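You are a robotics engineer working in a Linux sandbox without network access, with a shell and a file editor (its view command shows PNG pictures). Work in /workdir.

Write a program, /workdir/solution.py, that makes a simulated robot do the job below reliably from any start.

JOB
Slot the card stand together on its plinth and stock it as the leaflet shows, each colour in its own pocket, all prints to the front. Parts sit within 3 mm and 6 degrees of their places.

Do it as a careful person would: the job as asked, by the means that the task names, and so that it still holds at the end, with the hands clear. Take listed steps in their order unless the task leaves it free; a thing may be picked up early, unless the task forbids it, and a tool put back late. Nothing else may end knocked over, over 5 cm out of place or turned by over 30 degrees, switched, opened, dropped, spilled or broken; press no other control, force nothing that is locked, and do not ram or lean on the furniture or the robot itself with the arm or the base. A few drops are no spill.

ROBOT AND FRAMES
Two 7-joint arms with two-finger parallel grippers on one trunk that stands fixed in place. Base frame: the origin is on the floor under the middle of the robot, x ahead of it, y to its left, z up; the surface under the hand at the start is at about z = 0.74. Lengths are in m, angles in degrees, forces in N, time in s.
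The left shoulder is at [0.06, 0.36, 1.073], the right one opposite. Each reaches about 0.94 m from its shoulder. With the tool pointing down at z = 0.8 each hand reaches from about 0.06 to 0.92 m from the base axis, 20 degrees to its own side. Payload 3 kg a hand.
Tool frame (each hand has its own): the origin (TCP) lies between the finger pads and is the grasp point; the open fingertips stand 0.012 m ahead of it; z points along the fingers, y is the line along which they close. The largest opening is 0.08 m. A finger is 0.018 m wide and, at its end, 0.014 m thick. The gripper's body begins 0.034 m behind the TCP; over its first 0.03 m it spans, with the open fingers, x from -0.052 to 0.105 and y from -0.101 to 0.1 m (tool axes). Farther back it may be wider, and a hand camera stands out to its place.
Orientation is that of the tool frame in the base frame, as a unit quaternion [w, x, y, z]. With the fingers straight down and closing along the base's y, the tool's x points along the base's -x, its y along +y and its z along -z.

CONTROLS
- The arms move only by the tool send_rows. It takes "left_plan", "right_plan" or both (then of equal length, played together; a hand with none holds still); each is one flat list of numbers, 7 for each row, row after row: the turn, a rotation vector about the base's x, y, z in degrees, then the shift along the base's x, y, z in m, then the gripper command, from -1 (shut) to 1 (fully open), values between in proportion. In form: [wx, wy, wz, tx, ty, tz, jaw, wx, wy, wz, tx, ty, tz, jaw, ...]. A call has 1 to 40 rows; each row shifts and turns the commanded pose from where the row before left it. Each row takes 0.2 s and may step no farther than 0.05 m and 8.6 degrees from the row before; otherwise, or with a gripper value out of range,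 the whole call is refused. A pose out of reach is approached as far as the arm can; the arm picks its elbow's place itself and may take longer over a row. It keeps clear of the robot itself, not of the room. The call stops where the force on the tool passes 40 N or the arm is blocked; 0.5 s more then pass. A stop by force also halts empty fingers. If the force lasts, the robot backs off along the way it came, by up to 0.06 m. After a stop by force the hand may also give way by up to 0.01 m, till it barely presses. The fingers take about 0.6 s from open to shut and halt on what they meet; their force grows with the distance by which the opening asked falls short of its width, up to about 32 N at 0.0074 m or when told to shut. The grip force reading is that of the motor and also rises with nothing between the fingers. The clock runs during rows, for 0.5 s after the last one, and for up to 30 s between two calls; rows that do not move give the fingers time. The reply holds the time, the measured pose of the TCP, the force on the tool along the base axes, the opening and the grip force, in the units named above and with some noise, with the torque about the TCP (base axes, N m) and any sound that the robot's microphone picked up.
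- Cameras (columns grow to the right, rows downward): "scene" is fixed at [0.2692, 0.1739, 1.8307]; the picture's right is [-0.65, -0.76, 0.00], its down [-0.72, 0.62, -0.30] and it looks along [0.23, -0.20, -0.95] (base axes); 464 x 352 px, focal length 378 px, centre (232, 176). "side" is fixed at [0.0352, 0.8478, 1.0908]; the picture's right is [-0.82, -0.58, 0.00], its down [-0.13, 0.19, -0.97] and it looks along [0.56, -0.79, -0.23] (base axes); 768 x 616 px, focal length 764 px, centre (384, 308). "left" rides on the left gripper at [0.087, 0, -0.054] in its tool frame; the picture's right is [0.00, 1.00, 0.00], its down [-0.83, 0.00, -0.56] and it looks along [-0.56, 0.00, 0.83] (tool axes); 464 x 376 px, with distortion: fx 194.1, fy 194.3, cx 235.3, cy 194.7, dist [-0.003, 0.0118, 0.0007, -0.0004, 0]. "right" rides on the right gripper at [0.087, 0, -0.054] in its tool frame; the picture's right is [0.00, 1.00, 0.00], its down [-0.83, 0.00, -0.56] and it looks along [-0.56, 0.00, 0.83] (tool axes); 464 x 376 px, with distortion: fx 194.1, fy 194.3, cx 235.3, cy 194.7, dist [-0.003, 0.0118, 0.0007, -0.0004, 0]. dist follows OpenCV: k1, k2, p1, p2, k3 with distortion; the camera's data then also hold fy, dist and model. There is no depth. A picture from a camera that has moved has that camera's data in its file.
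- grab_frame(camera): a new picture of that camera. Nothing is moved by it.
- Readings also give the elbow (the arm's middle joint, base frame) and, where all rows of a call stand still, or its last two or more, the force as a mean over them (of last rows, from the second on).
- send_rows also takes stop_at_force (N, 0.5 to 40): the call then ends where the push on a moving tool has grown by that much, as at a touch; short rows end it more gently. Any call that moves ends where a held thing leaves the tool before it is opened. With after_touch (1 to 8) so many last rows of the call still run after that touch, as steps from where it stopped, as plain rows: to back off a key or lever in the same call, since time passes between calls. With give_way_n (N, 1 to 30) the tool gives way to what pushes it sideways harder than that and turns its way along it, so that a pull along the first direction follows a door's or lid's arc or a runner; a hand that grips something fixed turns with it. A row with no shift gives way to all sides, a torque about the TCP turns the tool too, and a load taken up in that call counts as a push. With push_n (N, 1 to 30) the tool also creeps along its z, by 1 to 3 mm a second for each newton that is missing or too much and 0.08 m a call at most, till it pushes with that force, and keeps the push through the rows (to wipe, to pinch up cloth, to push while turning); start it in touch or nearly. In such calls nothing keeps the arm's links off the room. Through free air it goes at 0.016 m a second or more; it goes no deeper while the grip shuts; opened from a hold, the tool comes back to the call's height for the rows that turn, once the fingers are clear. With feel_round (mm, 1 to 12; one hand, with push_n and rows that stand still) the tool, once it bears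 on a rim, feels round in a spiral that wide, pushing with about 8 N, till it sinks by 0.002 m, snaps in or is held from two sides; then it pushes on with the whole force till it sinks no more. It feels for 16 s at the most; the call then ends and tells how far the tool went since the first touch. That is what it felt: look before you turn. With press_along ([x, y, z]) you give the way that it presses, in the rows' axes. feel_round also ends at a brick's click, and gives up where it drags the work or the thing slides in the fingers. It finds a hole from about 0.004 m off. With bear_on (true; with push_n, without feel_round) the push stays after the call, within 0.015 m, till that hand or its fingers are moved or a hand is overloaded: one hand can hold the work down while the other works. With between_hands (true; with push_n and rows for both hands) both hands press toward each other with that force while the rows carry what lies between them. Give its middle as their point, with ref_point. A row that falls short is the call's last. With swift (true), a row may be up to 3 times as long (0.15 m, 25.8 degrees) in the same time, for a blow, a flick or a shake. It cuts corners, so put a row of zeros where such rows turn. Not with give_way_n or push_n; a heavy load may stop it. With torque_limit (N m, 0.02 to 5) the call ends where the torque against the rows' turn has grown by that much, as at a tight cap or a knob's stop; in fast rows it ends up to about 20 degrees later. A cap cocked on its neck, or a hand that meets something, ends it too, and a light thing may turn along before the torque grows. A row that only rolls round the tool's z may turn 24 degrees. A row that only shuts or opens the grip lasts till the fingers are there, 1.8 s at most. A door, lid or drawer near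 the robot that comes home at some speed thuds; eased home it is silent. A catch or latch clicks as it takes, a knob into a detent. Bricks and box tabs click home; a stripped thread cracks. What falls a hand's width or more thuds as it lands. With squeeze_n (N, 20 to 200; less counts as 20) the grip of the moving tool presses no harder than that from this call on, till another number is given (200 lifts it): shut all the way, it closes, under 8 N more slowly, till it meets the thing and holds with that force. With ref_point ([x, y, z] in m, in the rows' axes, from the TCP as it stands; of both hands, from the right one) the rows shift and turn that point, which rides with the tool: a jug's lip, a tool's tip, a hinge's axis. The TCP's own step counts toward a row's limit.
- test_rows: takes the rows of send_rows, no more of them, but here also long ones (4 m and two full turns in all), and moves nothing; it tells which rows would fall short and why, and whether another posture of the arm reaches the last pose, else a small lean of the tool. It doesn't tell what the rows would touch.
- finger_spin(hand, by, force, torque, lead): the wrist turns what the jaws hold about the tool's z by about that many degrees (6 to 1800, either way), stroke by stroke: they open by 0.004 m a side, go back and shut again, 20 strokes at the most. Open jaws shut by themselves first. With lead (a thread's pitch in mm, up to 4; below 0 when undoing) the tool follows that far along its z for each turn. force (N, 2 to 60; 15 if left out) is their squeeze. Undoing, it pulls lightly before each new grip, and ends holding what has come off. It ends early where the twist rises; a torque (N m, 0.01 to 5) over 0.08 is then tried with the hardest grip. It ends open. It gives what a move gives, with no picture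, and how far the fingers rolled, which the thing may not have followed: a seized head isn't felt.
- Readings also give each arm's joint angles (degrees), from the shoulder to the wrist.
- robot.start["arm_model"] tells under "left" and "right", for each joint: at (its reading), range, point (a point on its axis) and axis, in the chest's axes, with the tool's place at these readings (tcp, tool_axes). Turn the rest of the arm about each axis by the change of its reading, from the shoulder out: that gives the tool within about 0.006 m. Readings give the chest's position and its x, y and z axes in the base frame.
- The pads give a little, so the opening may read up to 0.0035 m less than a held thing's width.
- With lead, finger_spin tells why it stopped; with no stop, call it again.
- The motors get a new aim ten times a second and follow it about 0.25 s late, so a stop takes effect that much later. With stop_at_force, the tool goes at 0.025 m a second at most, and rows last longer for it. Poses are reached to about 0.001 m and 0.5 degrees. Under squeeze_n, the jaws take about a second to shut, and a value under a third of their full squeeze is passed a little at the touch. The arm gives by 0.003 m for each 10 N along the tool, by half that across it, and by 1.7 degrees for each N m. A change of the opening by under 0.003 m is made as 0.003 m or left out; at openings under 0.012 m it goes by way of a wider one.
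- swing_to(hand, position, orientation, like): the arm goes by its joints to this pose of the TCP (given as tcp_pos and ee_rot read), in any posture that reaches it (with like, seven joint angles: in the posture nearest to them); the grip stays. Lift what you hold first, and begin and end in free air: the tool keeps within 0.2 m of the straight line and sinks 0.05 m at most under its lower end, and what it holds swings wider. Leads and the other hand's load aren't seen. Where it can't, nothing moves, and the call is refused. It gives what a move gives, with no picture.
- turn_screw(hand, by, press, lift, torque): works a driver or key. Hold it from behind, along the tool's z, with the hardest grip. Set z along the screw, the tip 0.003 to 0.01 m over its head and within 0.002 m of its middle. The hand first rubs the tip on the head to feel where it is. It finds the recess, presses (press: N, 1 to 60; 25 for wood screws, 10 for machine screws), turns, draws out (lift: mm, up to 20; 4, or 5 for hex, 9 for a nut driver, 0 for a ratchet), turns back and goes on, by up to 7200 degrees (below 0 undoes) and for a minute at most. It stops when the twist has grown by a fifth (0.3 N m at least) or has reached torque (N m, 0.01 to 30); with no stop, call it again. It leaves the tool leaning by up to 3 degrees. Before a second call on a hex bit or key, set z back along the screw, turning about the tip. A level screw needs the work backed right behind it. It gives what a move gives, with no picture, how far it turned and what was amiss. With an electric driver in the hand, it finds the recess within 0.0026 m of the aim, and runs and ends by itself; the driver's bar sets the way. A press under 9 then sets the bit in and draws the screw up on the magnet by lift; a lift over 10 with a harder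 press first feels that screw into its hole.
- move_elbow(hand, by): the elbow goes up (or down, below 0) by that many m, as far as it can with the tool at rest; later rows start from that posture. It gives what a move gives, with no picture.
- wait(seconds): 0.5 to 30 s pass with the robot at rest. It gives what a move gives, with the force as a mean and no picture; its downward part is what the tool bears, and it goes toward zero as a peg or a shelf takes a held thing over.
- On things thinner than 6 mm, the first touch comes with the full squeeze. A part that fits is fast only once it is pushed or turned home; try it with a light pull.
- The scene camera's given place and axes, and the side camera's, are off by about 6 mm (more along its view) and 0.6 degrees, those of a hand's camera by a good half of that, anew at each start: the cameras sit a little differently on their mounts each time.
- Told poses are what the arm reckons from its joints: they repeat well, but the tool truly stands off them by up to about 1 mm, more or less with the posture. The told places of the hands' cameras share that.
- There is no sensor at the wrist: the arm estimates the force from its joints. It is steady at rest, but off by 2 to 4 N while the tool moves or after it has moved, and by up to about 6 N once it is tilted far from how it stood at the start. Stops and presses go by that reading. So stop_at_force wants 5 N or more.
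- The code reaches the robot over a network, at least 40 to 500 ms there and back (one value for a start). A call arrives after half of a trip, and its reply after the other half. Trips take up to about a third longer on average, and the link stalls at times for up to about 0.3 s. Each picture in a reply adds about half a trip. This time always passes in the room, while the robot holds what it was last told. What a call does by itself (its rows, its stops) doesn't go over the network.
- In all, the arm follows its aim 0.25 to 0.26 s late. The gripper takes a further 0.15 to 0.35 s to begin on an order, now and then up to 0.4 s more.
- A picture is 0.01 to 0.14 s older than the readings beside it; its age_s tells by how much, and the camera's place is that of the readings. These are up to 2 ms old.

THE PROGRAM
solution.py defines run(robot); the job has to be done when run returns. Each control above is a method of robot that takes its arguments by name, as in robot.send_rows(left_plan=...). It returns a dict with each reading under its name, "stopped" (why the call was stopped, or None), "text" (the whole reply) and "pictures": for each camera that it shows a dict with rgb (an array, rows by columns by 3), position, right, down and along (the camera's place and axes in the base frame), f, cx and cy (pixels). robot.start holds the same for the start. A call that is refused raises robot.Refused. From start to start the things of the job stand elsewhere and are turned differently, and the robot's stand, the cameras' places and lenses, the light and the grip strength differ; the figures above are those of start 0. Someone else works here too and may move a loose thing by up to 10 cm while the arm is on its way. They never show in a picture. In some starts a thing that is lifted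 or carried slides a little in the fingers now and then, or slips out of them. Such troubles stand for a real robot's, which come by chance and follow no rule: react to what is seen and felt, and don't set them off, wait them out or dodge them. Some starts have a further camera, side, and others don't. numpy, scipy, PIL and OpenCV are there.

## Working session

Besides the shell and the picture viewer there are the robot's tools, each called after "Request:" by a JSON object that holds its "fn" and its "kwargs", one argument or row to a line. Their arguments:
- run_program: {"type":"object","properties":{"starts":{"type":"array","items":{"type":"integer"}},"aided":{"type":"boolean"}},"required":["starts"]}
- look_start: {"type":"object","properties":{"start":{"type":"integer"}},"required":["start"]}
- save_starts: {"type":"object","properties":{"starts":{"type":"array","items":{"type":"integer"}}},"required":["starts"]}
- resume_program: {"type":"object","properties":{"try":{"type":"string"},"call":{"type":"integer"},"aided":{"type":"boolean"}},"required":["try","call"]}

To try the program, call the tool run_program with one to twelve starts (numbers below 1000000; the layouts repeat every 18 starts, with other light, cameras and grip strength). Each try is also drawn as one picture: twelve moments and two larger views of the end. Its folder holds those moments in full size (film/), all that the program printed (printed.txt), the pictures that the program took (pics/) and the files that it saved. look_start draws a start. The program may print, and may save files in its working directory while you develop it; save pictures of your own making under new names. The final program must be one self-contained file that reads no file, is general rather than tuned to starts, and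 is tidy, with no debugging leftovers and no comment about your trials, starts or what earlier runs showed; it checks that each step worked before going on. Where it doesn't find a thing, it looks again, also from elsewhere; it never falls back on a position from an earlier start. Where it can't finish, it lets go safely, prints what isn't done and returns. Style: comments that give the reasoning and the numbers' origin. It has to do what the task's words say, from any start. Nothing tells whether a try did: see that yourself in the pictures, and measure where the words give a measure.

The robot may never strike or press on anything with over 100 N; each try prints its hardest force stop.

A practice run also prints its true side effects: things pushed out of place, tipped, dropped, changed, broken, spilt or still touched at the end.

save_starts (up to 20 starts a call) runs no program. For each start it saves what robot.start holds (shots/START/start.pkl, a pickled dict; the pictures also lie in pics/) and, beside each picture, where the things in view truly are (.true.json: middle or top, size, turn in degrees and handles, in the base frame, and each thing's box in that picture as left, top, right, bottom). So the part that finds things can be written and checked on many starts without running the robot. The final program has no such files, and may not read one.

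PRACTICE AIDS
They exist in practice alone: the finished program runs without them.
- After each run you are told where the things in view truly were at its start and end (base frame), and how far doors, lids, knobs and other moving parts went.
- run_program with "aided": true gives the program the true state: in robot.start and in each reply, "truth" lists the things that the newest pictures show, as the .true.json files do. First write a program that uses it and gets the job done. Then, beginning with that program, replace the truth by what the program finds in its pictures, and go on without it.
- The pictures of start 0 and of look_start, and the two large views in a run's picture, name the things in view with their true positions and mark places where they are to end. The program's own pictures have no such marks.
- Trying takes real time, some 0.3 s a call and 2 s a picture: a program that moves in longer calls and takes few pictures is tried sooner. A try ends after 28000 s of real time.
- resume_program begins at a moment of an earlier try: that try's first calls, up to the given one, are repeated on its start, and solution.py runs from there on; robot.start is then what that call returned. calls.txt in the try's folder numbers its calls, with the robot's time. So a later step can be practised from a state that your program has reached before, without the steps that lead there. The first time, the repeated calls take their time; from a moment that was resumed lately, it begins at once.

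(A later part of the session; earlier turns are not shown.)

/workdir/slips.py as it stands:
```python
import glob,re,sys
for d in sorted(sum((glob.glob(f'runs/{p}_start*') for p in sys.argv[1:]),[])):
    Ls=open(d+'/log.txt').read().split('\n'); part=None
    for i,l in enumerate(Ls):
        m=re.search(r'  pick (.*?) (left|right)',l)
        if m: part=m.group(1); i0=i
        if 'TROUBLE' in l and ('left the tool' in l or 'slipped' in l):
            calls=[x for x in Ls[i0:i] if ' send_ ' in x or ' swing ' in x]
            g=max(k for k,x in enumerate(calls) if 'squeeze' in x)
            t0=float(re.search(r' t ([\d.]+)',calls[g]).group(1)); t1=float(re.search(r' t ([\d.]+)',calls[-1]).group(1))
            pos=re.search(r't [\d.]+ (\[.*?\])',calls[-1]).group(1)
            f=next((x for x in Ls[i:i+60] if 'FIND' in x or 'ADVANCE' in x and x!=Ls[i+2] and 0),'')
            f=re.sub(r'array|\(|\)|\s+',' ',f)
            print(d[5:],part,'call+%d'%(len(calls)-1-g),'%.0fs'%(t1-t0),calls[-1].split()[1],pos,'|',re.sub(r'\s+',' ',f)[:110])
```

```bash
cd /workdir && cat src/g_cell.py; cat x11.py; cat drop.json; cat ev.sh sl.sh
```

```text
# ---------------------------------------------------------------- moving and looking with both arms

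TABLE_BOX = boxes_mm([[200, 2000, -2000, 2000, 0, TABLE / MM]])
CAMERA_BOX = boxes_mm([[-30, 30] * 3])
OWN_PALM = boxes_mm([[-44, 30, -101, 101, -60, -32]])  # what a hand's camera sees of its palm


def hand_boxes(gap):
    return np.r_[PALM, finger_boxes(gap)]


def back(T, mm):
    """The tool drawn back along its fingers."""
    return T @ shift(z=-mm)


def viewing(point, yaw, tilt, distance, aside=12):
    """The tool pose whose camera has the point `aside` degrees off its axis, clear of the fingers."""
    tool = turn("z", yaw) @ turn("y", tilt) @ DOWN
    sight = (tool @ CAMERA @ turn("x", aside))[:3, 2]
    return pose(point - sight * distance - put(tool, CAMERA[:3, 3])) @ tool


@functools.lru_cache(maxsize=None)
def viewings(distance):
    """Tool poses that look at the origin. From a tilt of 30 degrees on the camera looks away from
    its own hand, and so gets close to things that the other hand is busy with."""
    return np.array([viewing(np.zeros(3), yaw, tilt, distance + more, aside) for yaw in range(-180, 180, 20)
                     for tilt, aside in ((-30, 10), (-15, 12), (0, 12), (15, 12), (30, 22), (45, 24), (57, 24))
                     for more in (0, 0.03, 0.06, 0.1, 0.14, 0.19)])


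def in_picture(tools, points):
    """For each tool pose, which points its camera has in view past the open fingers."""
    local = np.einsum("nji,nmj->nmi", tools[:, :3, :3], points - tools[:, None, :3, 3])
    x, y, z = np.moveaxis(put(inv(CAMERA), local), -1, 0)
    own = Solids([(np.r_[OWN_PALM, finger_boxes(80)], np.eye(4))]).hide(local.reshape(-1, 3), CAMERA[:3, 3])
    return (abs(x) < 1.05 * z) & (abs(y) < 0.85 * z) & ~own.reshape(z.shape)  # the lens less a margin


class Cell:
    """The robot in its scene."""

    def __init__(self, robot):
        self.robot, self.readings, self.scene = robot, dict(robot.start), Scene()
        self.left, self.right = self.arms = [Arm(robot, name, self.readings) for name in HANDS]
        self.unseen = 0  # mm: how tall a thing can be that has not been found yet
        self.fixtures = [(CAMERA_BOX, pose(picture["position"]))
                         for name, picture in robot.start["pictures"].items() if name not in HANDS]
        self.parking = {arm: self._parking(arm) for arm in self.arms}
        self.parked = {arm: arm.model.solve(self.parking[arm])[0][0] for arm in self.arms}

    def _parking(self, arm):
        """Swung out to its own side, as far as the fixed cameras leave room."""
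        for swing in (65, 55, 45, 35):
            tool = pose([*arm.model.points[0, :2], 1.1]) @ turn("z", swing * arm.model.side) @ shift(400) @ DOWN
            if self.room_to_things(arm, arm.model.solve(tool)[0], Solids(self.fixtures))[0] > 30:
                break
        return tool

    def other(self, arm):
        return self.left if arm is self.right else self.right

    def load(self, arm):
        return next((thing for thing in self.scene.things if thing.parent is arm), None)

    def standing(self, *but):
        return [(thing.shape.boxes, thing.T) for thing in self.scene.known(*but) if thing.parent not in self.arms]

    def obstacles(self, *but):
        return Solids([(TABLE_BOX, shift(z=self.unseen))] + self.fixtures + self.standing(*but))

    def room_to_things(self, arm, postures, obstacles):
        """How far (mm) the arm, its hand and its load stay from the obstacles."""
        tools, load = arm.model.chain(postures)[0], self.load(arm)
        balls, radii = arm.model.balls(postures)
        room = np.minimum(obstacles.clearance(hand_boxes(arm.gap if load else 80), tools),
                          (obstacles.to_points(balls).min(2) - radii).min(1))
        return (np.minimum(room, obstacles.clearance(load.shape.hull, tools @ load.local)) if load else room) / MM

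    def room_between(self, arm, postures, other_posture, but=None):
        """How far (mm) the arm in each posture stays from the other arm in one posture, beyond
        the 40 mm that the robot itself insists on. Their loads count, but for one that is to change hands."""
        other, load = self.other(arm), self.load(arm)
        tools, other_tool = arm.model.chain(postures)[0], other.model.chain(other_posture)[0][0]
        balls, radii = arm.model.balls(postures)
        other_balls = other.model.balls(other_posture)[0][0]
        other_hand = Solids([(hand_boxes(80), other_tool)] + [
            (thing.shape.hull, other_tool @ thing.local) for thing in self.scene.known(but) if thing.parent is other])
        seen_from_tool = np.einsum("nji,nbj->nbi", tools[:, :3, :3], other_balls - tools[:, None, :3, 3])
        rooms = [(np.linalg.norm(balls[:, :, None] - other_balls, axis=3) - radii[:, None] - radii).min((1, 2)),
                 (other_hand.to_points(balls).min(2) - radii).min(1),
                 (Solids([(hand_boxes(80), np.eye(4))]).to_points(seen_from_tool).min(2) - radii).min(1),
                 other_hand.clearance(hand_boxes(80), tools, 0.08)]
        if load:
            rooms.append(other_hand.clearance(load.shape.hull, tools @ load.local) + 0.03)
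        return np.min(rooms, 0) / MM - 40

    def _route(self, arm, goal, posture):
        """Up, across by the joints, and down again, as low as is clear: two postures, or None."""
        lifts = np.array([0, 25, 55, 90, 130, 180, 240])
        obstacles, other_posture, ends = self.obstacles(), self.other(arm).joints, []
        for T, seed in ((arm.aim, arm.joints), (goal, posture)):
            postures, reach = arm.model.solve([raised(T, lift) for lift in lifts], seed)
            to_other = self.room_between(arm, postures, other_posture)
            free = (reach > 0) & (to_other > min(0, to_other[0]) - 6) | (lifts == 0)
            ends.append(postures[:np.argmin(np.r_[free, False])])
        for i, j in sorted(np.ndindex(len(ends[0]), len(ends[1])), key=lambda ij: sum(lifts[list(ij)])):
            shares = np.linspace(0, 1, int(abs(ends[0][i] - ends[1][j]).max() / (2 * DEG)) + 5)
            path = ends[0][i] + (ends[1][j] - ends[0][i]) * shares[:, None]
            # The joints lag unevenly at speed, so the way needs more room than its ends.
            tcp = arm.model.chain(path)[0][:, :3, 3]
            away = np.linalg.norm(tcp[:, None] - tcp[[0, -1]], axis=2).min(1) / MM
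            needed = np.minimum(8 + away / 4, 25)
            to_other = self.room_between(arm, path, other_posture)
            if ((self.room_to_things(arm, path, obstacles) > needed).all()
                    and (to_other > np.minimum(needed - 20, to_other[0] - 3 + away / 4)).all()):
                return raised(arm.aim, lifts[i]), path, raised(goal, lifts[j])
        return None

    def _swing(self, arm, path, goal):
        """swing_to keeps to the direct way only if that strays little, so long ways are halved."""
        tools = arm.model.chain(path)[0]
        tcp, half = tools[:, :3, 3], len(path) // 2
        stray = np.linalg.norm(tcp - np.linspace(tcp[0], tcp[-1], len(tcp)), axis=1).max()
        if len(path) > 8 and (stray > 0.12 or tcp[:, 2].min() < tcp[[0, -1], 2].min() - 0.03):
            self._swing(arm, path[:half + 1], tools[half])
            self._swing(arm, path[half:], goal)
        elif not arm.swing(goal, path[-1]):
            # swing_to keeps farther from the other arm's base than rows do.
            arm.line(*tools[3:-1:3], goal, step=40)

    def go(self, arm, goal, posture=None):
        """Through free air to a pose, in a posture near the given one. Says whether there was a way."""
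        postures, reach = arm.model.solve(goal, posture)
        route = reach[0] > 0 and self._route(arm, goal, postures[0])
        if not route:
            return False
        up, path, above = route
        try:
            if apart(arm.aim, up)[0] > 1:
                arm.line(up, step=40)
            self._swing(arm, path, above)
            if apart(above, goal)[0] > 1:
                arm.line(goal, step=40)
        except NoWay:
            return False
        return True

    def go_round(self, arm, goal, posture=None):
        return self.go(arm, goal, posture) or (self.go(arm, self.ready(arm)) and self.go(arm, goal, posture))

    def travel(self, arm, goal, onward=None):
        """Like go, but if need be the other arm makes way, and this one goes by open space.
        The posture is one from which the arm can go straight on to `onward`, and up again."""
        other, onward = self.other(arm), goal if onward is None else onward
        posture = arm.model.solve(onward)[0][0]
        ahead = arm.model.solve([goal, onward, raised(onward, 130)], posture)[0]
        if self.room_between(arm, ahead, other.joints).min() > 15 and self.go(arm, goal, posture):
            return
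        if not (self.is_parked(other) or self.go_round(other, self.parking[other])):
            for each in (arm, other):  # this arm may be what bars the other one's way
                self.go_round(each, self.parking[each])
        if not self.go_round(arm, goal, posture):
            raise NoWay(f"there is no free way for the {arm.name} hand")

    @staticmethod
    def ready(arm):
        return pose([0.45, 0.36 * arm.model.side, 1.1]) @ DOWN

    def is_parked(self, arm):
        return apart(arm.tool, self.parking[arm])[0] < 20

    def park(self, arm):
        if not self.is_parked(arm):
            self.travel(arm, self.parking[arm])

    def shoot(self, arm):
        """A picture from a hand's camera."""
        other, wider = self.other(arm), np.array([-2, 2]) * MM
        balls, radii = other.model.balls(other.joints)
        robot = Solids([(np.r_[OWN_PALM, finger_boxes(arm.gap) + wider], arm.tool),
                        (hand_boxes(other.gap) + 1.5 * wider, other.tool)]
                       + [(np.tile([-0.8 * r, 0.8 * r], (1, 3, 1)), pose(p)) for p, r in zip(balls[0], radii)])
        return View(self.robot.grab_frame(camera=arm.name)["pictures"][arm.name], arm.mount, robot)

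    def viewpoints(self, arm, points, distance, merit=None, beside=()):
        """Tool poses to see the points from, the best first. `merit` rates the directions from
        them to the camera, and `beside` lists postures that the other arm is going to take."""
        middle = points.mean(0)
        tools = pose(middle) @ viewings(distance)
        postures, reach = arm.model.solve(tools)
        obstacles, some = self.obstacles(), np.nonzero(reach > 8)[0]
        if len(some):
            some = some[self.room_to_things(arm, postures[some], obstacles) > 22]
        for posture in [*beside, self.parked[self.other(arm)]]:
            if len(some):
                some = some[self.room_between(arm, postures[some], posture) > 5]
        hiding = Solids(self.standing() + [(hand_boxes(30), self.other(arm).model.chain(posture)[0][0])
                                           for posture in beside[:1]])
        scores = []
        for i, seen in zip(some, in_picture(tools[some], points)):
            sight = put(tools[i], CAMERA[:3, 3]) - middle
            seen &= ~hiding.hide(points, middle + sight)
            effort = abs(postures[i] - arm.joints).max() / np.pi + max(0, 25 - reach[i]) / 50
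            scores.append(2 * seen.mean() - 5 * np.linalg.norm(sight) - 0.4 * effort
                          + (merit(sight / np.linalg.norm(sight)) if merit else 0))
        return tools[some[np.argsort(scores)[::-1]]]

    def look_at(self, arm, points, distance, merit=None, beside=()):
        """A picture of the points. With `beside`, the other arm is busy and stays where it is."""
        for rank, tool in enumerate(self.viewpoints(arm, points, distance, merit, beside)[:40]):
            try:
                if rank == 0 and not len(beside):
                    self.travel(arm, tool)
                elif not (self.go_round if rank % 8 == 7 else self.go)(arm, tool):
                    continue
            except NoWay:
                continue
            if arm.opening < 80 and not self.load(arm):
                arm.jaws(80)
            return self.shoot(arm)
        raise NoWay(f"the {arm.name} camera cannot get a view")

    def look_round(self, arm, points, distance, count, merit=lambda d: 0, beside=()):
        """Several views, from directions as far apart as the arm allows."""
        views, sights = [], []

        def novelty(d):
            return merit(d) + 1.5 * min([np.linalg.norm(d - sight) for sight in sights] + [0.9])

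        for _ in range(count):
            views.append(self.look_at(arm, points, distance, novelty, beside))
            sight = views[-1].eye - points.mean(0)
            sights.append(sight / np.linalg.norm(sight))
        return views


def outline(thing, T=None):
    """Points just off a thing's surface, to judge how much of it a camera would see."""
    points, normals = thing.shape.skin(45)
    return put(thing.T if T is None else T, points + np.sign(normals) * MM)


# dev only: lets go of chosen parts in mid-air, to practise the recovery
_run=run
import json
CFG=json.load(open('/workdir/drop.json'))
_ap=Hands.approach; TODO={}
def ap(s,arm,before,tool):
    t=s.load(arm)
    if t is not None and TODO.get(t.name):
        mode=TODO[t.name].pop(0)
        if mode=='away':
            note('FORCED put_away',t.name); s.put_away(); raise Trouble('forced put away')
        u=RNG.random()**1.5; g=between(arm.aim,before,u); g[2,3]=max(arm.aim[2,3]+RNG.uniform(.03,.1),before[2,3])
        g=g@turn('x',RNG.normal()*7)@turn('y',RNG.normal()*7)
        for up in (0,30,60):
            try: s.travel(arm,raised(g,up)); break
            except NoWay: pass
        note('FORCED drop',t.name,round(u,2),arm.tool[:3,3]); arm.jaws(min(arm.gap+12,80)); arm.jaws(0)
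        raise Trouble('the held thing left the tool')
    return _ap(s,arm,before,tool)
Hands.approach=ap
def run(robot):
    global RNG
    t0=time.time(); RNG=np.random.default_rng(int(abs(robot.start['left_tcp_pos'][1]*1e4))+int(robot.start['pictures']['left']['rgb'].sum())+CFG['seed'])
    for names,n,mode in CFG['drops']:
        for k in RNG.permutation(names)[:n]: TODO.setdefault(str(k),[]).append(mode)
    note('PLAN',TODO)
    st=Job.steps
    def steps(s):
        for x in st(s):
            if CFG['until'] and CFG['until'] in x[0].name: note('FINISHED'); raise Trouble('the test is over')
            yield x
    Job.steps=steps
    try: _run(Rb(robot))
    except Exception as e: note(traceback.format_exc()); print('EXC',repr(e)[:100])
    note('END',time.time()-t0)
{"seed":0,"until":"pack","drops":[[["cheek 1","cheek 2"],2,"drop"],[["board 1","board 2","board 3","board 4"],1,"drop"],[["price sign"],1,"drop"]]}
# ev.sh RUN [from] [to] [width]: events
awk -v a=${2:-0} -v b=${3:-99999} '{n=substr($1,2)+0} /^\[/&&n>=a&&n<=b' runs/$1*/log.txt | grep -E "FORCED|TROUBLE|SETDOWN| pick |DRAG|HANDOVER|FIND|TAPS|NOWATCH|SEARCH base|RIVAL" | sed -E 's/ +/ /g; s/\(array\(//; s/\), array\(/ /; s/\)\)//; s/ dir .*lean/ lean/; s/TROUBLE in/!!/; s/([0-9]{3})\.[0-9]*/\1/g; s/\[ /[/g' | cut -c1-${4:-100}
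sl () 
{ 
    awk -v a=$2 -v b=$3 '{n=substr($1,2)+0} n>=a&&n<=b' runs/$1/log.txt | sed -E "s/ eye .*//; s/stopped.*/STOP/; s/\{.*\} t [0-9.]+//; s/ +/ /g" | cut -c1-${4:-130}
}
```

```bash
cd /workdir && cat src/d_sight.py; cat devlib.py; cat offd.py
```

```text
# ---------------------------------------------------------------- pictures and exact poses

class Link:
    """A pose that rides on a parent (an arm or another link) or stands in the base frame."""

    def __init__(self, local=None, parent=None):
        self.local, self.parent = local, parent

    @property
    def chain(self):
        return (self.parent.chain if self.parent else []) + [self]

    @property
    def T(self):
        return self.parent.T @ self.local if self.parent else self.local

    def attach(self, parent):
        self.local, self.parent = inv(parent.T) @ self.T if parent else self.T, parent


class Thing(Link):
    def __init__(self, name, shape, colour):
        super().__init__()
        self.name, self.shape, self.colour = name, shape, colour
        self.seat = None   # where it belongs on the plinth, once its turn has come
        self.last = None   # where it was when it was lost from sight
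        self.read = False  # whether its print has shown which way is up


def solids_of(things):
    return Solids([(thing.shape.boxes, thing.T) for thing in things])


# Hue (degrees), saturation and value that each material spans once white is balanced, as measured
# under many lights. The first entry that fits a pixel names it.
KINDS = {"pink": (-58, -4, 0.13, 0.52, 0.22, 2), "red": (-8, 9, 0.4, 1, 0.15, 2),
         "yellow": (45, 68, 0.38, 1, 0.2, 2), "green": (92, 130, 0.26, 1, 0.1, 2),
         "blue": (205, 244, 0.26, 1, 0.08, 2), "purple": (252, 300, 0.22, 1, 0.08, 2),
         "wood": (30, 50, 0.18, 0.62, 0.35, 2), "pale": (28, 66, 0.09, 0.3, 0.6, 2),
         "brown": (8, 30, 0.1, 1, 0.16, 0.85), "mat": (135, 165, 0.24, 0.7, 0.16, 2),
         "teal": (110, 190, 0.1, 0.24, 0.2, 2), "white": (-60, 300, 0, 0.2, 0.33, 2),
         "dark": (-60, 300, 0, 1, 0, 0.33)}
NAMES = list(KINDS) + ["other", "hidden", "print"]
HIDDEN = NAMES.index("hidden")
PACK_COLOURS = tuple(NAMES[:6])
GLEAM = 118  # the dark sign stays under this grey level even where it gleams; wood and card exceed it
GAMMA = 2.1  # of the cameras' grey levels, near that of sRGB


def white_of(rgb):
    """The colour cast: table, leaflet and fingers make near-white the commonest pale colour."""
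    pale = rgb[::3, ::3].reshape(-1, 3)
    pale = pale[(pale.max(1) < 250) & (pale.min(1) > 60)]
    casts, cast = np.log(pale[:, ::2] / pale[:, 1:2]), np.array([0.04, -0.05])
    for radius in (0.2, 0.15, 0.1, 0.06, 0.04, 0.04):
        near = np.linalg.norm(casts - cast, axis=1) < radius
        cast = casts[near].mean(0) if near.any() else cast
    return np.exp([cast[0], 0, cast[1]])


class Mount(Link):
    """What all pictures of a camera share: its error against the told place, and its cast."""

    def __init__(self):
        super().__init__(np.eye(4))
        self.casts = []


Samples = collections.namedtuple("Samples", "points at normals outline")


def beside(samples, at, normals, reach):
    """Which samples have one of these edge pixels within reach, running the same way."""
    across, along = [np.subtract((samples.at * way).sum(1)[:, None], way @ at.T)
                     for way in (samples.normals, samples.normals[:, ::-1] * [1, -1])]
    return ((abs(across) < reach) & (abs(along) < 2.5) & (abs(samples.normals @ normals.T) > 0.8)).any(1)


class View:
    """One picture, freed of its distortion; `robot` holds the boxes of what moves and hides."""

    def __init__(self, picture, mount, robot):
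        # The told centre counts from the picture's corner, OpenCV from the first pixel's middle.
        self.focal = np.array([picture["f"], picture.get("fy", picture["f"])])
        self.centre = np.array([picture["cx"], picture["cy"]]) - 0.5
        K = np.r_[np.c_[np.diag(self.focal), self.centre], [[0, 0, 1]]]
        rgb = np.asarray(picture["rgb"], np.float32)
        self.size = rgb.shape[1::-1]
        maps = cv2.initUndistortRectifyMap(K, np.array(picture.get("dist", [0.0] * 5), float), None, K,
                                           self.size, cv2.CV_32FC1)
        self.rgb = cv2.remap(rgb, *maps, cv2.INTER_CUBIC, borderMode=cv2.BORDER_REPLICATE).clip(0)
        # The lens blurs light, not grey levels; in those a bright part would look 0.9 pixels too wide.
        self.light = (self.rgb / 255) ** GAMMA
        axes = Rotation.from_matrix(np.c_[picture["right"], picture["down"], picture["along"]])
        # The chain from the base frame to the camera; `stand` can take up an error of the arm.
        self.mount = mount
        self.stand = Link(np.eye(4), mount)
        self.base = Link(inv(pose(picture["position"], axes.as_matrix())), self.stand)
        self.robot = robot
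        mount.casts.append(white_of(rgb))
        self.cast = np.median(mount.casts, 0)
        balanced = cv2.GaussianBlur(self.rgb, (0, 0), 0.6) / (255 * self.cast)
        hue, sat, val = cv2.split(cv2.cvtColor(balanced.astype(np.float32), cv2.COLOR_RGB2HSV))
        hue = (hue + 60) % 360 - 60
        fits = [(hue >= a) & (hue <= b) & (sat >= c) & (sat <= d) & (val >= e) & (val <= f)
                for a, b, c, d, e, f in KINDS.values()]
        self.kinds = np.select(fits, range(len(fits)), NAMES.index("other")).astype(np.uint8)
        # Where the mat meets wood, the blur mixes a thin line of the green pack's hue.
        mat, wood = [cv2.dilate(np.uint8(self.shows(*names)), np.ones((5, 5))) > 0
                     for names in (("mat", "teal"), ("wood", "pale", "brown"))]
        self.kinds[self.shows("green") & mat & wood] = NAMES.index("other")

    def shows(self, *names):
        return np.isin(self.kinds, [NAMES.index(name) for name in names])

    @property
    def eye(self):
        return inv(self.base.T)[:3, 3]

    def pixels(self, points):
        """Where points in the camera's frame are seen."""
        return points[..., :2] / np.maximum(points[..., 2:], 0.01) * self.focal + self.centre

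    def project(self, points):
        return self.pixels(put(self.base.T, points))

    def cover(self, solids):
        """Mask of the pixels that these boxes cover, and one pixel more."""
        mask = np.zeros(self.kinds.shape, np.uint8)
        for corners in put(self.base.T, solids.corners):
            if corners[:, 2].max() > 0.02:
                cv2.fillConvexPoly(mask, cv2.convexHull(self.pixels(corners).round().astype(np.int32)), 1)
        return cv2.dilate(mask, np.ones((3, 3))) > 0

    def edge_samples(self, thing, solids):
        """Points on the thing's edges that are in sight, 4 pixels apart."""
        edges, T, eye = thing.shape.edges, thing.T, self.eye
        ends = self.project(put(T, edges[:, :2]))
        run = ends[:, 1] - ends[:, 0]
        length = np.linalg.norm(run, axis=1)
        facing = (np.einsum("nfi,ni->nf", edges[:, 2:], put(inv(T), eye) - edges[:, 0]) > 0).sum(1)
        counts = np.clip(length / 4 - 0.3, 0, 80).astype(int) * (facing > 0)
        edge = np.repeat(np.arange(len(edges)), counts)
        share = np.concatenate([(np.arange(n) + 0.65) / (n + 0.3) for n in counts])
        points = edges[edge, 0] + (edges[edge, 1] - edges[edge, 0]) * share[:, None]
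        outside = put(T, points + edges[edge, 2:].sum(1) * 0.3 * MM)
        at = self.project(outside)
        keep = (at > 8).all(1) & (at < np.array(self.size) - 9).all(1) & (put(self.base.T, outside)[:, 2] > 0.03)
        keep[keep] = ~solids.hide(outside[keep], eye) & ~self.robot.hide(outside[keep], eye)
        edge = edge[keep]
        return Samples(points[keep], at[keep], run[edge, ::-1] * [-1, 1] / length[edge, None], facing[edge] == 1)

    def distinct_samples(self, shown, scene, reach):
        """For each thing shown, the edge points and normals that no other edge runs close beside."""
        solids = solids_of(scene)
        seen = {thing: self.edge_samples(thing, solids) for thing in shown}
        if any(len(samples.at) for samples in seen.values()):
            seen.update({thing: self.edge_samples(thing, solids) for thing in scene if thing not in seen})
        for thing in shown:
            own, others = seen[thing], [samples for other, samples in seen.items() if other is not thing]
            # Of a thing's own edges its outline is the clearer, so only a crease gives way to that.
            doubtful = ~own.outline & beside(own, own.at[own.outline], own.normals[own.outline], max(3, reach + 1))
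            if others:
                doubtful |= beside(own, np.concatenate([samples.at for samples in others]),
                                   np.concatenate([samples.normals for samples in others]), min(3, reach + 1))
            if not doubtful.all():
                yield thing, own.points[~doubtful], own.normals[~doubtful]

    def find_edges(self, at, normals, reach):
        """The sharpest change of colour within reach across each pixel place, and a weight."""
        steps = np.arange(-reach - 1, reach + 1.01, 0.25)
        grid = (at[:, None, None] + normals[:, None, None] * steps[:, None]
                + (normals[:, ::-1] * [1, -1])[:, None, None] * np.linspace(-2, 2, 5)[:, None, None])
        grid = grid.reshape(len(at), -1, 2).astype(np.float32)
        light = cv2.remap(self.light, grid, None, cv2.INTER_CUBIC).reshape(len(at), 5, -1, 3).mean(1)
        # Back to grey levels, by one factor for each profile, which leaves its shape as it is.
        profile = light * 255 / GAMMA / light.mean(1, keepdims=True).clip(0.002) ** (1 - 1 / GAMMA)
        slope, steps = np.linalg.norm(profile[:, 6:] - profile[:, :-6], axis=2), steps[4:-4]
        before, here, after = slope[:, :-2], slope[:, 1:-1], slope[:, 2:]
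        merit = here * (here >= before) * (here > after) * np.exp(-0.5 * (steps / (0.7 * reach)) ** 2)
        best = np.arange(len(at)), merit.argmax(1)
        bend = before[best] - 2 * here[best] + after[best] - 1e-9
        offset = steps[best[1]] + 0.125 * np.clip((before[best] - after[best]) / bend, -1, 1)
        # Grain gives slopes of up to about 6 grey levels; from 30 on an edge is certain.
        return at + normals * offset[:, None], np.clip((here[best] - 6) / 24, 0, 1) * (merit[best] > 0)


def spread(mm, degrees):
    """How far a pose may be off: one number or three for the shifts, and so for the turns."""
    return np.r_[np.broadcast_to(mm, 3) * MM, np.broadcast_to(degrees, 3) * DEG] + 1e-7


def fit(views, shown, free, scene, reaches=(4, 3, 2, 1.5, 1.5)):
    """Moves the links in `free` (each with its spread) until the edges of the things `shown` lie
    on edges in the views; `scene` lists all that can hide them. Returns for each shown thing the
    share of its edge samples that found an edge, and their number."""
    column = {link: 6 * i for i, link in enumerate(free)}
    guess = [inv(link.local) for link in free]
    stiffness = np.concatenate(list(free.values())) ** -2
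    for reach in reaches:
        marks = [(view, thing, points, normals, *view.find_edges(view.project(put(thing.T, points)), normals, reach))
                 for view in views for thing, points, normals in view.distinct_samples(shown, scene, reach)]
        for _ in range(3):
            H = np.diag(stiffness)
            pull = stiffness * np.concatenate([to_twist(G @ link.local) for G, link in zip(guess, free)])
            tally = {thing: np.zeros(2) for thing in shown}
            for view, thing, points, normals, found, weights in marks:
                chain, stages = view.base.chain + thing.chain, []
                for link in chain[::-1]:
                    stages.insert(0, points)
                    points = put(link.local, points)
                miss = ((view.pixels(points) - found) * normals).sum(1)
                scaled = normals * view.focal / points[:, 2:]
                lever = np.c_[scaled, -(scaled * points[:, :2]).sum(1) / points[:, 2]]
                J = np.zeros((len(points), len(pull)))
                for link, stage in zip(chain, stages):
                    lever = lever @ link.local[:3, :3]
                    if link in column:
                        J[:, column[link]:column[link] + 6] = np.c_[lever, np.cross(stage, lever)]
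                # Neighbouring samples share their errors, so each counts as good to 0.7 pixels.
                trust = weights / (1 + (miss / (0.3 * reach)) ** 2) / 0.7 ** 2
                H += J.T @ (J * trust[:, None])
                pull += J.T @ (trust * miss)
                tally[thing] += ((weights > 0.1) & (abs(miss) < 1)).sum(), len(miss)
            for link, move in zip(free, np.linalg.solve(H, -pull).reshape(-1, 6)):
                link.local = link.local @ from_twist(move)
    return {thing: (good / max(count, 1), count) for thing, (good, count) in tally.items()}


def share_of(sights):
    """The share of all their edge samples that fits of several things bore out."""
    return sum(share * count for share, count in sights) / max(sum(count for _, count in sights), 1)


# dev only: appended to the program by build.py; logging, snapshots, resume
import sys; sys.path.insert(0,"/workdir")
import pickle, time, os, sys, traceback
np.set_printoptions(precision=2,suppress=True,linewidth=200)
LOG=open('log.txt','a')
def note(*a):
    print(f'[{Rb.n}]',*a,file=LOG,flush=True)
class Rb:
    n=0; truth=None
    def __init__(s,r): s.r=r; s.start=r.start; s.Refused=r.Refused; Rb.truth=r.start.get('truth')
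    def __getattr__(s,k):
        if k.startswith('__'): raise AttributeError(k)
        f=getattr(s.r,k)
        def g(**kw):
            Rb.n+=1
            try: rp=f(**kw)
            except s.Refused as e: note('  REFUSED',k,e); raise
            Rb.truth=rp.get('truth',Rb.truth)
            if k!='grab_frame':
                h=kw.get('hand') or ('left' if 'left_plan' in kw else 'right')
                o={a:b for a,b in kw.items() if not a.endswith('_plan') and a not in('hand','position','orientation','like')}
                extra=[f'{a}:{b}' for a,b in rp.items() if not a.startswith(('left_','right_','chest')) and 'joints allow' not in a and a not in('time_s','text','pictures','truth','stopped')]
                note('  ',k[:5],h[0],len(kw.get(h+'_plan',[]))//7,o or '','t',rp['time_s'],np.round(np.array(rp[h+'_tcp_pos'])*1e3,1),'F',rp[h+'_ft_force'],'gap',round(rp[h+'_finger_gap']*1e3,1),(rp['stopped'] or '')[:150],*extra)
            return rp
        return g
def ov(v,things,k=2,scene=None):
    im=cv2.resize(np.clip(v.rgb,0,255).astype(np.uint8),None,fx=k,fy=k,interpolation=cv2.INTER_CUBIC); S=solids_of(scene or things)
    for t in things:
        P=v.edge_samples(t,S).points
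        for u in v.project(put(t.T,P)):
            x,y=np.round((u+.5)*k-.5).astype(int); im[y,x:x+2]=(255,0,255)
    return im
def save_ov(tag,views,things,scene=None,k=2):
    cv2.imwrite(f'o{Rb.n:04d}_{tag}.jpg',np.hstack([ov(v,things,k,scene) for v in views])[...,::-1],[cv2.IMWRITE_JPEG_QUALITY,92])
def strip(job,f):
    r=job.robot; job.robot=None
    for a in job.arms: a.robot=None
    job.readings.pop('pictures',None)
    try: f()
    finally:
        job.robot=r
        for a in job.arms: a.robot=r
class Pk(pickle.Pickler):
    def persistent_id(s,o):
        if isinstance(o,Shape):
            return next((i for i,x in enumerate(SHAPES) if x is o),None)
        if isinstance(o,type) and globals().get(o.__name__) is o and o.__module__==__name__: return o.__name__
class Un(pickle.Unpickler):
    def persistent_load(s,i): return SHAPES[i] if isinstance(i,int) else globals()[i]
SHAPES=[PLINTH,CHEEK,SIGN,SHELF,PACK,RACK,TRAY,LEAFLET,*BOARDS]
def snap(job,tag,extra=None):
    def f():
        with open(f's{Rb.n:04d}_{tag}.pkl','wb') as o: Pk(o).dump((job,extra))
    strip(job,f)
def unsnap(path,robot=None):
    job,extra=Un(open(path,'rb')).load(); job.robot=robot
    for a in job.arms:
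        a.robot=robot
        if not hasattr(a,'grasp'): a.grasp=Grasp(np.eye(4),a.width,0)
    Rb.n=int(os.path.basename(path)[1:5])
    return job,extra
_fit=fit
def fit(views,shown,free,scene,reaches=(4,3,2,1.5,1.5)):
    b={l:l.local for l in free}; r=_fit(views,shown,free,scene,reaches)
    if sum(c for _,c in r.values())>0: note('    fit',len(views),' '.join(f'{t.name}:{s:.2f}/{int(c)}' for t,(s,c) in r.items()),'|',' '.join(f'{getattr(l,"name",type(l).__name__)}{np.round(to_twist(inv(b[l])@l.local)/np.r_[[MM]*3,[DEG]*3],2)}' for l in list(free)[:3]))
    return r
import copy as _copy
_View_init=View.__init__
def _vi(s,picture,mount,robot): _View_init(s,picture,mount,robot); s.picture=picture
View.__init__=_vi
def _vget(s): return {k:v for k,v in s.__dict__.items() if k not in('rgb','light')}
def _vset(s,d):
    m=Mount(); _View_init(s,d['picture'],m,d['robot']); s.__dict__.update(d)
View.__getstate__=_vget; View.__setstate__=_vset
def mm(T): return to_twist(T)/np.r_[[MM]*3,[DEG]*3]
def wrap(cls,name,before=None,after=None):
    f=getattr(cls,name)
    def g(s,*a,**k):
        if before: before(s,*a,**k)
        try: r=f(s,*a,**k)
        except Trouble as e:
            if not getattr(e,'seen',0): e.seen=1; note('TROUBLE in',name,':',e)
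            raise
        if after: after(s,r,*a,**k)
        return r
    setattr(cls,name,g)
def tag(t): return t.name.replace(' ','')
def _meas(s,V,t,arms):
    P=s.scene.plinth; L=inv(P.T)@t.T; g=min((x@turn('z',y) for x in seats() for y in (0,180)),key=lambda x:np.linalg.norm((x[:2,3]-L[:2,3]))*3+abs(x[2,3]-L[2,3])*.02+apart(x,L)[1]*.01)
    if getattr(s,'cur',None) is not None: g=min((s.cur@turn('z',y) for y in (0,180)),key=lambda x:apart(x,L)[1])
    note('   REL',t.name,mm(inv(s.cur if getattr(s,'cur',None) is not None else g)@L@inv(g)@(s.cur if getattr(s,'cur',None) is not None else g)),'eye',put(inv(P.T),V[-1].eye)*1e3)
    snap(s,'m_'+tag(t),V)
def _adv(s,t,seat): s.cur=seat; note('ADVANCE',t.name); snap(s,'adv_'+tag(t))
wrap(Hands,'measure',after=_meas)
wrap(Job,'advance',before=_adv)
wrap(Watch,'inspect',before=lambda s,t,a:note('  inspect',t.name,a.name),after=lambda s,V,t,a:snap(s,'i_'+tag(t),V))
wrap(Watch,'search',before=lambda s,t:note('  SEARCH',t.name))
wrap(Hands,'pick',before=lambda s,t,m,V:note('  pick',t.name,m.arm.name,'cost %.1f w %d open %d'%(m.cost,m.grasp.width,m.opening),'at',m.grasp.T[:3,3]*1e3,'dir',m.grasp.T[:3,2],'lean',(t.T@m.grasp.T)[:3,2]))
wrap(Hands,'set_down',before=lambda s,t,m:note('  SETDOWN',t.name,m.goal[:3,3],m.goal[2,:3]))
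wrap(Hands,'insert'); wrap(Hands,'heights',after=lambda s,r,*a:note('  heights',r))
wrap(Scene,'_writing',after=lambda s,r,p,V,z:note('    writing',p.name,z,round(r,2)))
wrap(Hands,'recover',before=lambda s:(note('RECOVER'),snap(s,'rec')))
wrap(Planner,'next_move'); wrap(Planner,'aside',after=lambda s,r,t,*w:note('  aside',t.name,bool(r))); 
_bg=Watch.best_guess
def bg(s,t,V,*a):
    global note
    b=t.local; n=note; note=lambda *a:None
    try: _bg(s,t,V,*a)
    finally: note=n
    d=mm(inv(b)@t.local)
    if abs(d).max()>2.5: note('  RIVAL',t.name,d)
Watch.best_guess=bg
_fl=Scene.find_loose
def fl(s,t,V,*a,**k):
    r=_fl(s,t,V,*a,**k); note('   FIND',t.name,r,(put(t.T,t.shape.middle)*1e3,t.T[2,:3]) if r else ''); return r
Scene.find_loose=fl
wrap(Watch,'survey',after=lambda s,V,y:snap(s,'survey',V))
wrap(Watch,'look_about',after=lambda s,V,*a:snap(s,'about',V))
wrap(Watch,'read_label',after=lambda s,V,p,*a:note('  LABEL',p.name,p.read,len(V),p.T[2,2].round(1)))
wrap(Hands,'tap_in',before=lambda s,t,taps,d:note('  TAPS',t.name,round(d,1)))
wrap(Hands,'post_watcher',after=lambda s,r,*a:len(r)==2 or note('  NOWATCHER'))
wrap(Job,'check_stand',after=lambda s,r:(note('MISPLACED',[t.name for t,_ in s.unseated()]),snap(s,'end')))
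wrap(Hands,'centre',before=lambda s,t,m,o:note('  CENTRE',t.name,o*1e3)); wrap(Hands,'feel_foot',before=lambda s,t,g:setattr(s,'b4',t.local),after=lambda s,r,t,g:note('  FOOT',mm(inv(s.b4)@t.local))); wrap(Scene,'_darkness',after=lambda s,r,*a:note('    darkness',round(r,2)))
wrap(Job,'hand_over',before=lambda s,t,m,g:note('  HANDOVER',t.name,m.goal[:3,3],m.goal[2,:3])); wrap(Scene,'_contrast',after=lambda s,r,*a:note('    contrast',round(r,2))); wrap(Job,'install'); wrap(Watch,'search_base',before=lambda s,b:note('  SEARCH base',b.name))
wrap(Hands,'drag',before=lambda s,t,m:note('  DRAG',t.name,m.arm.name,(m.goal-t.T)[:3,3]*1e3))
import libdev as L
from libdev import *
from tools import *
import glob
def pic(run,n):
    f=sorted(glob.glob(f'/workdir/runs/{run}/pics/{n:03d}_*.json'))[0]; p=json.load(open(f)); p['rgb']=np.array(Image.open(f[:-4]+'png').convert('RGB')); p['hand']=f.split('_')[-1][:-5]; return p
```

```bash
cd /workdir && . ./sl.sh; sl 053_start90 495 510 170 | grep -v "    fit"; echo ...; sl 053_start90 540 550 170 | grep -v "    fit"; echo ...; sl 053_start90 752 765 170 | grep -v "    fit"; grep -n "STOP\|force" runs/053_start90/log.txt | grep -v "as much as was asked" | grep -i "40\|pass" | cut -c1-260 | head
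```

```text
[495] send_ l 1 t 940.2 [346.8 105.8 936.1] F [2.7, -3.3, 0.5] gap 80.1 
[496] swing l 0 t 943.9 [405.1 436.6 937.6] F [-0.8, -0.8, 0.8] gap 80.1 
[497] fit 3 price sign:0.82/123 | price sign[-0.05 0.44 -0.27 0.29 -0.5 -1.81]
[497] FIND price sign True (array([387.7 , 416.26, 749.86]), array([ 0.03, 1. , -0.02]))
[497] fit 3 price sign:0.81/122 | price sign[ 0.19 0.08 -0.01 -0.02 0.01 -0.07]
[497] fit 3 price sign:0.92/122 | price sign[ 1.09 -0. -0.2 0. -0.13 0. ]
[497] fit 3 price sign:0.92/122 | price sign[ 1.09 -0. -0.2 0. -0.13 0. ]
[497] contrast 0.15
[497] contrast 0.01
[497] contrast 0.15
[497] contrast 0.01
[497] inspect price sign left
[498] swing l 0 t 952.9 [397.8 474.2 864.9] F [-1.2, 0.3, 2.3] gap 80.1 
[500] swing l 0 t 958.0 [432.6 415.2 874.8] F [0.8, -1.9, 2.2] gap 80.1 
[501] fit 2 price sign:0.93/97 | price sign[-0.16 -0. -0.18 -0. -0.1 -0. ]
[501] darkness 1.0
[501] fit 2 price sign:0.93/97 | price sign[-0.01 -0.04 -0. -0.04 0. -0.11]
[501] fit 2 price sign:0.93/97 | price sign[-0.01 -0. -0.01 -0. 0.02 -0. ]
[501] fit 2 price sign:0.93/97 | price sign[-0.01 -0. -0.01 -0. 0.02 -0. ]
[501] contrast 0.15
[501] contrast 0.01
[501] contrast 0.15
[501] contrast 0.01
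[501] fit 2 red pack:1.00/2 | red pack[-0.01 0.01 0. -0.01 -0.01 -0. ]
[501] fit 2 blue pack:1.00/2 | blue pack[ 0.01 0.08 0.44 -0.05 -0.29 0.05]
[501] pick price sign left cost 8.9 w 70 open 80 at [ 0. 11.5 22. ] dir [-0. -1. -0.] lean [-0. 0. -1.]
[502] swing l 0 t 966.1 [387.6 415.2 817.6] F [-0.8, -1.5, 2.1] gap 80.1 
[503] fit 1 price sign:0.79/72 | price sign[ 0.19 -0. -0.19 -0. 0.06 -0. ]
[503] fit 3 price sign:0.89/170 | price sign[ 0.04 -0. -0.13 -0. 0.07 -0. ]
[504] send_ l 1 t 967.8 [387.7 415.1 817.6] F [-0.8, -1.6, 2.1] gap 80.1 
[505] send_ l 1 t 968.8 [387.7 415.1 802.6] F [0.8, -1.2, 2.0] gap 80.1 
[506] send_ l 15 [387.7 415.1 760.8] F [0.6, -1.6, 2.4] gap 80.1 STOP
[506] TROUBLE in pick : STOP
[506] RECOVER
[507] send_ l 1 t 973.9 [388. 415.4 760. ] F [0.1, -1.9, 2.4] gap 80.1 stops so far:1, the hardest at 40 N
[508] send_ l 6 t 975.9 [387.1 415.2 814.9] F [0.5, -0.7, 1.2] gap 80.1 stops so far:1, the hardest at 40 N
[508] ADVANCE price sign
[508] inspect price sign left
[509] swing l 0 t 981.6 [433.2 415. 874.8] F [-0.3, -1.8, 2.1] gap 80.1 stops so far:1, the hardest at 40 N
...
[541] swing r 0 t 1049.7 [ 325.4 -188.7 850.9] F [0.4, -2.1, 1.5] gap 79.7 stops so far:1, the hardest at 40 N
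[542] fit 2 price sign:0.93/102 | price sign[ 0.12 -0. 1.44 0. 0.75 -0. ]
[542] darkness 1.0
[542] fit 2 price sign:0.92/102 | price sign[ 0.06 -0.21 -0.03 0.05 0.02 -0.07]
[542] fit 2 price sign:0.93/102 | price sign[-0.02 -0. 0.02 0. -0.03 -0. ]
[542] fit 2 price sign:0.93/102 | price sign[-0.02 -0. 0.02 0. -0.03 -0. ]
[542] contrast 0.15
[542] contrast 0.01
[542] contrast 0.15
[542] contrast 0.01
[542] fit 2 blue pack:1.00/3 | blue pack[-0.91 0.62 -0. 0.51 0.75 -0.6 ]
[542] fit 2 purple pack:1.00/48 | purple pack[-0.99 -0.28 0. -0.07 -0.48 -0.24]
[542] DRAG price sign right [ 6.95 -39.39 0. ]
[543] swing r 0 t 1058.4 [ 379.3 -275.7 822.4] F [-1.2, 0.4, 0.7] gap 79.7 stops so far:1, the hardest at 40 N
[544] fit 1 price sign:0.93/59 | price sign[-0.21 0. 0.36 -0. -0.04 0. ]
[545] send_ r 1 t 1060.7 [ 379.3 -275.4 822.4] F [-1.0, 0.2, 0.9] gap 0.0 stops so far:1, the hardest at 40 N
[546] send_ r 2 t 1061.9 [ 379. -275.4 787.4] F [-0.5, 0.7, 1.5] gap 0.0 stops so far:1, the hardest at 40 N
[547] send_ r 14 [ 379.5 -275. 767.3] F [-0.6, -0.1, 0.2] gap 7.8 STOP
[547] TROUBLE in drag : STOP
[547] RECOVER
[548] send_ r 1 t 1066.4 [ 379.4 -275.1 767.3] F [-0.8, -0.1, 0.3] gap 18.0 stops so far:2, the hardest at 40 N
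[549] send_ r 6 t 1068.4 [ 397.3 -268.9 819.8] F [-1.5, -0.5, -1.2] gap 18.0 stops so far:2, the hardest at 40 N
[549] ADVANCE price sign
[549] inspect price sign right
[550] swing r 0 t 1074.7 [ 422.4 -266.9 874.7] F [-0.8, 0.8, -2.0] gap 18.0 stops so far:2, the hardest at 40 N
...
[752] send_ r 2 t 1527.9 [ 442.4 -443.4 929. ] F [-0.4, -0.9, 0.2] gap 80.1 stops so far:5, the hardest at 50 N
[753] swing r 0 t 1530.9 [ 559.1 -516.7 804.1] F [-0.8, -2.2, 1.0] gap 80.1 stops so far:5, the hardest at 50 N
[754] fit 2 price sign:0.84/87 | price sign[ 0.37 -0.91 0.58 0.29 -0.07 0.41]
[754] darkness 1.0
[754] fit 2 price sign:0.83/88 | price sign[ 0.01 -0. 0.04 -0. -0.03 0.01]
[754] contrast 0.15
[754] contrast 0.01
[754] contrast 0.15
[754] contrast 0.0
[754] fit 2 pink pack:0.35/91 | pink pack[ 0.77 0.78 -0.66 -0.03 -1.28 -2.28]
[754] fit 2 blue pack:0.36/165 | blue pack[2.83 0.87 1.77 1.35 1.28 4.01]
[754] fit 2 purple pack:1.00/2 | purple pack[-0.12 0.53 0.12 0.35 0.03 0.44]
[754] DRAG price sign right [10. 17.32 0. ]
[755] swing r 0 t 1539.3 [ 396. -459.1 877.4] F [0.9, -1.1, 1.3] gap 80.1 stops so far:5, the hardest at 50 N
[756] send_ r 2 t 1540.7 [ 396.6 -459.4 822.3] F [-1.4, -1.0, 0.2] gap 80.1 stops so far:5, the hardest at 50 N
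[757] fit 1 price sign:0.76/74 | price sign[-0.27 -2.31 2.62 4.82 1.27 -2.1 ]
[758] send_ r 1 t 1543.0 [ 396.6 -459.4 822.4] F [-1.2, -1.0, 0.0] gap 0.0 stops so far:5, the hardest at 50 N
[759] send_ r 2 t 1544.2 [ 396.8 -459.2 787.3] F [-1.1, -0.3, 0.7] gap 0.0 stops so far:5, the hardest at 50 N
[760] send_ r 14 [ 396.3 -459. 764.7] F [-1.5, -0.1, 1.7] gap 0.0 STOP
[761] send_ r 6 t 1549.5 [ 400.7 -452.6 767.9] F [-6.3, 3.4, 0.6] gap 10.0 STOP
[761] TROUBLE in drag : STOP
[761] RECOVER
[762] send_ r 1 t 1550.8 [ 400.7 -451.8 762.3] F [-0.8, 0.0, 3.6] gap 20.1 stops so far:6, the hardest at 106 N
[763] send_ r 6 t 1552.8 [ 408.8 -468.1 813.5] F [-2.2, 0.1, 1.5] gap 20.1 stops so far:6, the hardest at 106 N
[763] ADVANCE price sign
[763] inspect price sign right
[764] swing r 0 t 1557.8 [ 443. -474.6 874.1] F [-1.4, 0.9, 0.5] gap 20.1 stops so far:6, the hardest at 106 N
[765] send_ r 1 t 1559.6 [ 442.9 -474.8 873.7] F [-1.7, 1.0, 0.5] gap 80.1 stops so far:6, the hardest at 106 N
407:[312]    send_ l 10 {'stop_at_force': 9} t 608.4 [544.2 -45.1 897.8] F [0.0, -1.6, 1.7] gap 4.9 
482:[371]    send_ r 9 {'stop_at_force': 9} t 702.2 [ 403.4 -310.3  796.4] F [1.1, 0.0, 2.0] gap 22.8 
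529:[408]    send_ r 9 {'stop_at_force': 9} t 772.0 [ 462.9 -308.9  805.9] F [0.3, -0.2, 1.5] gap 22.6 
671:[506]    send_ l 15 {'stop_at_force': 7} t 972.9 [387.7 415.1 760.8] F [0.6, -1.6, 2.4] gap 80.1 stopped in row 15 (left hand): the force on the tool passed its limit at 40 N (the readings are from after the stop); the commanded pose is now the me stops so
672:[506] TROUBLE in pick : stopped in row 15 (left hand): the force on the tool passed its limit at 40 N (the readings are from after the stop)
735:[547]    send_ r 14 {'stop_at_force': 9} t 1065.0 [ 379.5 -275.   767.3] F [-0.6, -0.1, 0.2] gap 7.8 stopped in row 12 (right hand): the force on the tool passed its limit at 40 N (the readings are from after the stop); the commanded pose is now the m stop
736:[547] TROUBLE in drag : stopped in row 12 (right hand): the force on the tool passed its limit at 40 N (the readings are from after the stop)
885:[634]    send_ r 15 {'stop_at_force': 7} t 1245.0 [ 385.1 -321.9  763.1] F [-1.9, -2.5, 6.6] gap 79.7  stops so far:2, the hardest at 40 N
983:[691]    send_ r 14 {'stop_at_force': 9} t 1361.6 [ 404.3 -488.6  764.7] F [-1.4, -1.6, 1.6] gap 0.2 stopped in row 13 (right hand): the force on the tool passed its limit at 43 N (the readings are from after the stop); the commanded pose is now the m stop
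984:[691] TROUBLE in drag : stopped in row 13 (right hand): the force on the tool passed its limit at 43 N (the readings are from after the stop)
```

```bash
cd /workdir && cat runs/053_start90/printed.txt | head -30; ls runs/053_start90 | grep -v pkl | head; grep -n "^761\|^760\|^759\|^547\|^506" runs/053_start90/calls.txt | cut -c1-300
```

```text
Stopped, since there is no way to grasp the price sign. Not done: price sign, pink pack, red pack, yellow pack, green pack, blue pack, purple pack.
calls.txt
film
film.png
log.txt
pics
printed.txt
solution.py
506:506 981.6 s swing_to
547:547 1074.7 s swing_to
759:759 1550.8 s send_rows
760:760 1552.8 s send_rows
761:761 1557.8 s swing_to
```

```bash
cd /workdir && python slips.py 036 038 2>&1 | cut -c1-170 | tail -45; grep -c DRAG runs/0[3-5]*/log.txt | grep -v ":0"
```

```text
036_start65 board 4 call+1 2s send_ [544.7 350.3 873.5] | [251] FIND board 4 True [544.67, 351.23, 798.71] , [ 0., -0., 1.] 
036_start65 shelf 2 call+3 5s swing [ 393.6 -169.1  980.5] | [355] FIND shelf 2 True [ 389.36, -173.31, 778.5 ] , [-0., 0., 1.] 
036_start65 pink pack call+1 1s send_ [ 455.7 -257.2  875.6] | [559] FIND pink pack True [ 454.83, -257.47, 798.52] , [ 0.01, -0.01, 1. ] 
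036_start65 purple pack call+2 4s send_ [ 529.1 -152.5  998.4] | [771] FIND purple pack True [ 586.54, -175.74, 760.47] , [0., 1., 0.] 
036_start66 shelf 1 call+1 2s send_ [ 514.3 -309.6  844.6] | [413] FIND shelf 1 True [ 508.7 , -311.85, 778.18] , [0., 0., 1.] 
036_start68 board 2 call+1 2s send_ [548.3 424.4 864.7] | [166] FIND board 2 True [547.37, 424.35, 791.98] , [0., 0., 1.] 
036_start70 blue pack call+5 10s swing [ 527.1 -348.8  974.2] | [504] FIND blue pack True [ 521.11, -327.87, 798.05] , [ 0., -0., 1.] 
036_start70 blue pack call+1 2s send_ [ 521.7 -327.1  878.8] | [527] FIND blue pack True [ 520.8 , -328.88, 797.74] , [-0., 0., 1.] 
036_start70 red pack call+1 1s send_ [ 698.4 -323.4  874. ] | [582] FIND red pack True [ 698.96, -323.05, 789.97] , [0. , 0.01, 1. ] 
036_start71 cheek 1 call+3 8s swing [508.5 -99.  955. ] | 
036_start71 shelf 2 call+5 9s swing [ 375.  -297.3  970.8] | [284] FIND shelf 2 True [ 364.55, -300.41, 777.07] , [-0., 0., 1.] 
036_start71 pink pack call+3 5s swing [ 585.3 -420.1  938.8] | [512] FIND pink pack True [ 594.84, -444.42, 758.27] , [-0.01, -0.99, -0.13] 
036_start73 pink pack call+1 2s send_ [ 614.6 -433.6  875.4] | [501] FIND pink pack True [ 618.83, -425.09, 798.84] , [-0. , 0.01, 1. ] 
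038_start76 cheek 2 call+6 10s swing [ 454.6 -285.4  891.7] | 
038_start76 board 2 call+1 2s send_ [398.2 248.5 865.5] | [286] FIND board 2 True [395.39, 250.98, 791.66] , [-0.01, -0.05, 1. ] 
038_start76 green pack call+3 5s swing [ 500.8 -209.8  913.2] | [600] FIND green pack True [ 507.41, -209.95, 798.13] , [0., 0., 1.] 
038_start76 yellow pack call+1 2s send_ [ 388.  -257.5  808.3] | [644] FIND yellow pack True [ 408.62, -268.86, 759.83] , [-0., 1., 0.] 
038_start76 blue pack call+1 2s send_ [ 455.1 -286.4  873.7] | [791] FIND blue pack True [ 456.29, -286.39, 797.95] , [-0., 0., 1.] 
038_start80 cheek 1 call+7 16s send_ [500.6 -38.4 868.7] | 
038_start81 red pack call+3 5s swing [ 656.3 -258.8  927.7] | [521] FIND red pack True [ 666.41, -271.28, 796.95] , [-0.2 , 0.02, 0.98] 
038_start83 shelf 2 call+1 2s send_ [ 404.6 -210.2  836. ] | [297] FIND shelf 2 True [ 403.96, -210.33, 778.19] , [-0. , 0.01, 1. ] 
038_start83 purple pack call+1 2s send_ [ 529.9 -152.7  882.1] | [706] FIND purple pack True [ 529.85, -154.31, 797.94] , [ 0., -0., 1.] 
038_start85 cheek 2 call+3 5s swing [651.5 319.  963.7] | [117] FIND cheek 2 True [603.31, 346.95, 786.11] , [-0.75, -0. , 0.67] 
038_start87 cheek 1 call+3 5s swing [600.3 119.8 961.6] | [78] FIND cheek 1 True [568.46, 160.43, 792.94] , [-0.57, -0. , 0.82] 
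038_start87 yellow pack call+2 3s send_ [ 650.  -218.   996.6] | [459] FIND yellow pack True [ 702.33, -185.61, 755.83] , [ 0. , -1. , 0.08] 
runs/041_start85/log.txt:6
runs/042_start85/log.txt:9
runs/053_start90/log.txt:14
runs/053_start92/log.txt:1
runs/053_start94/log.txt:1
runs/053_start95/log.txt:1
```

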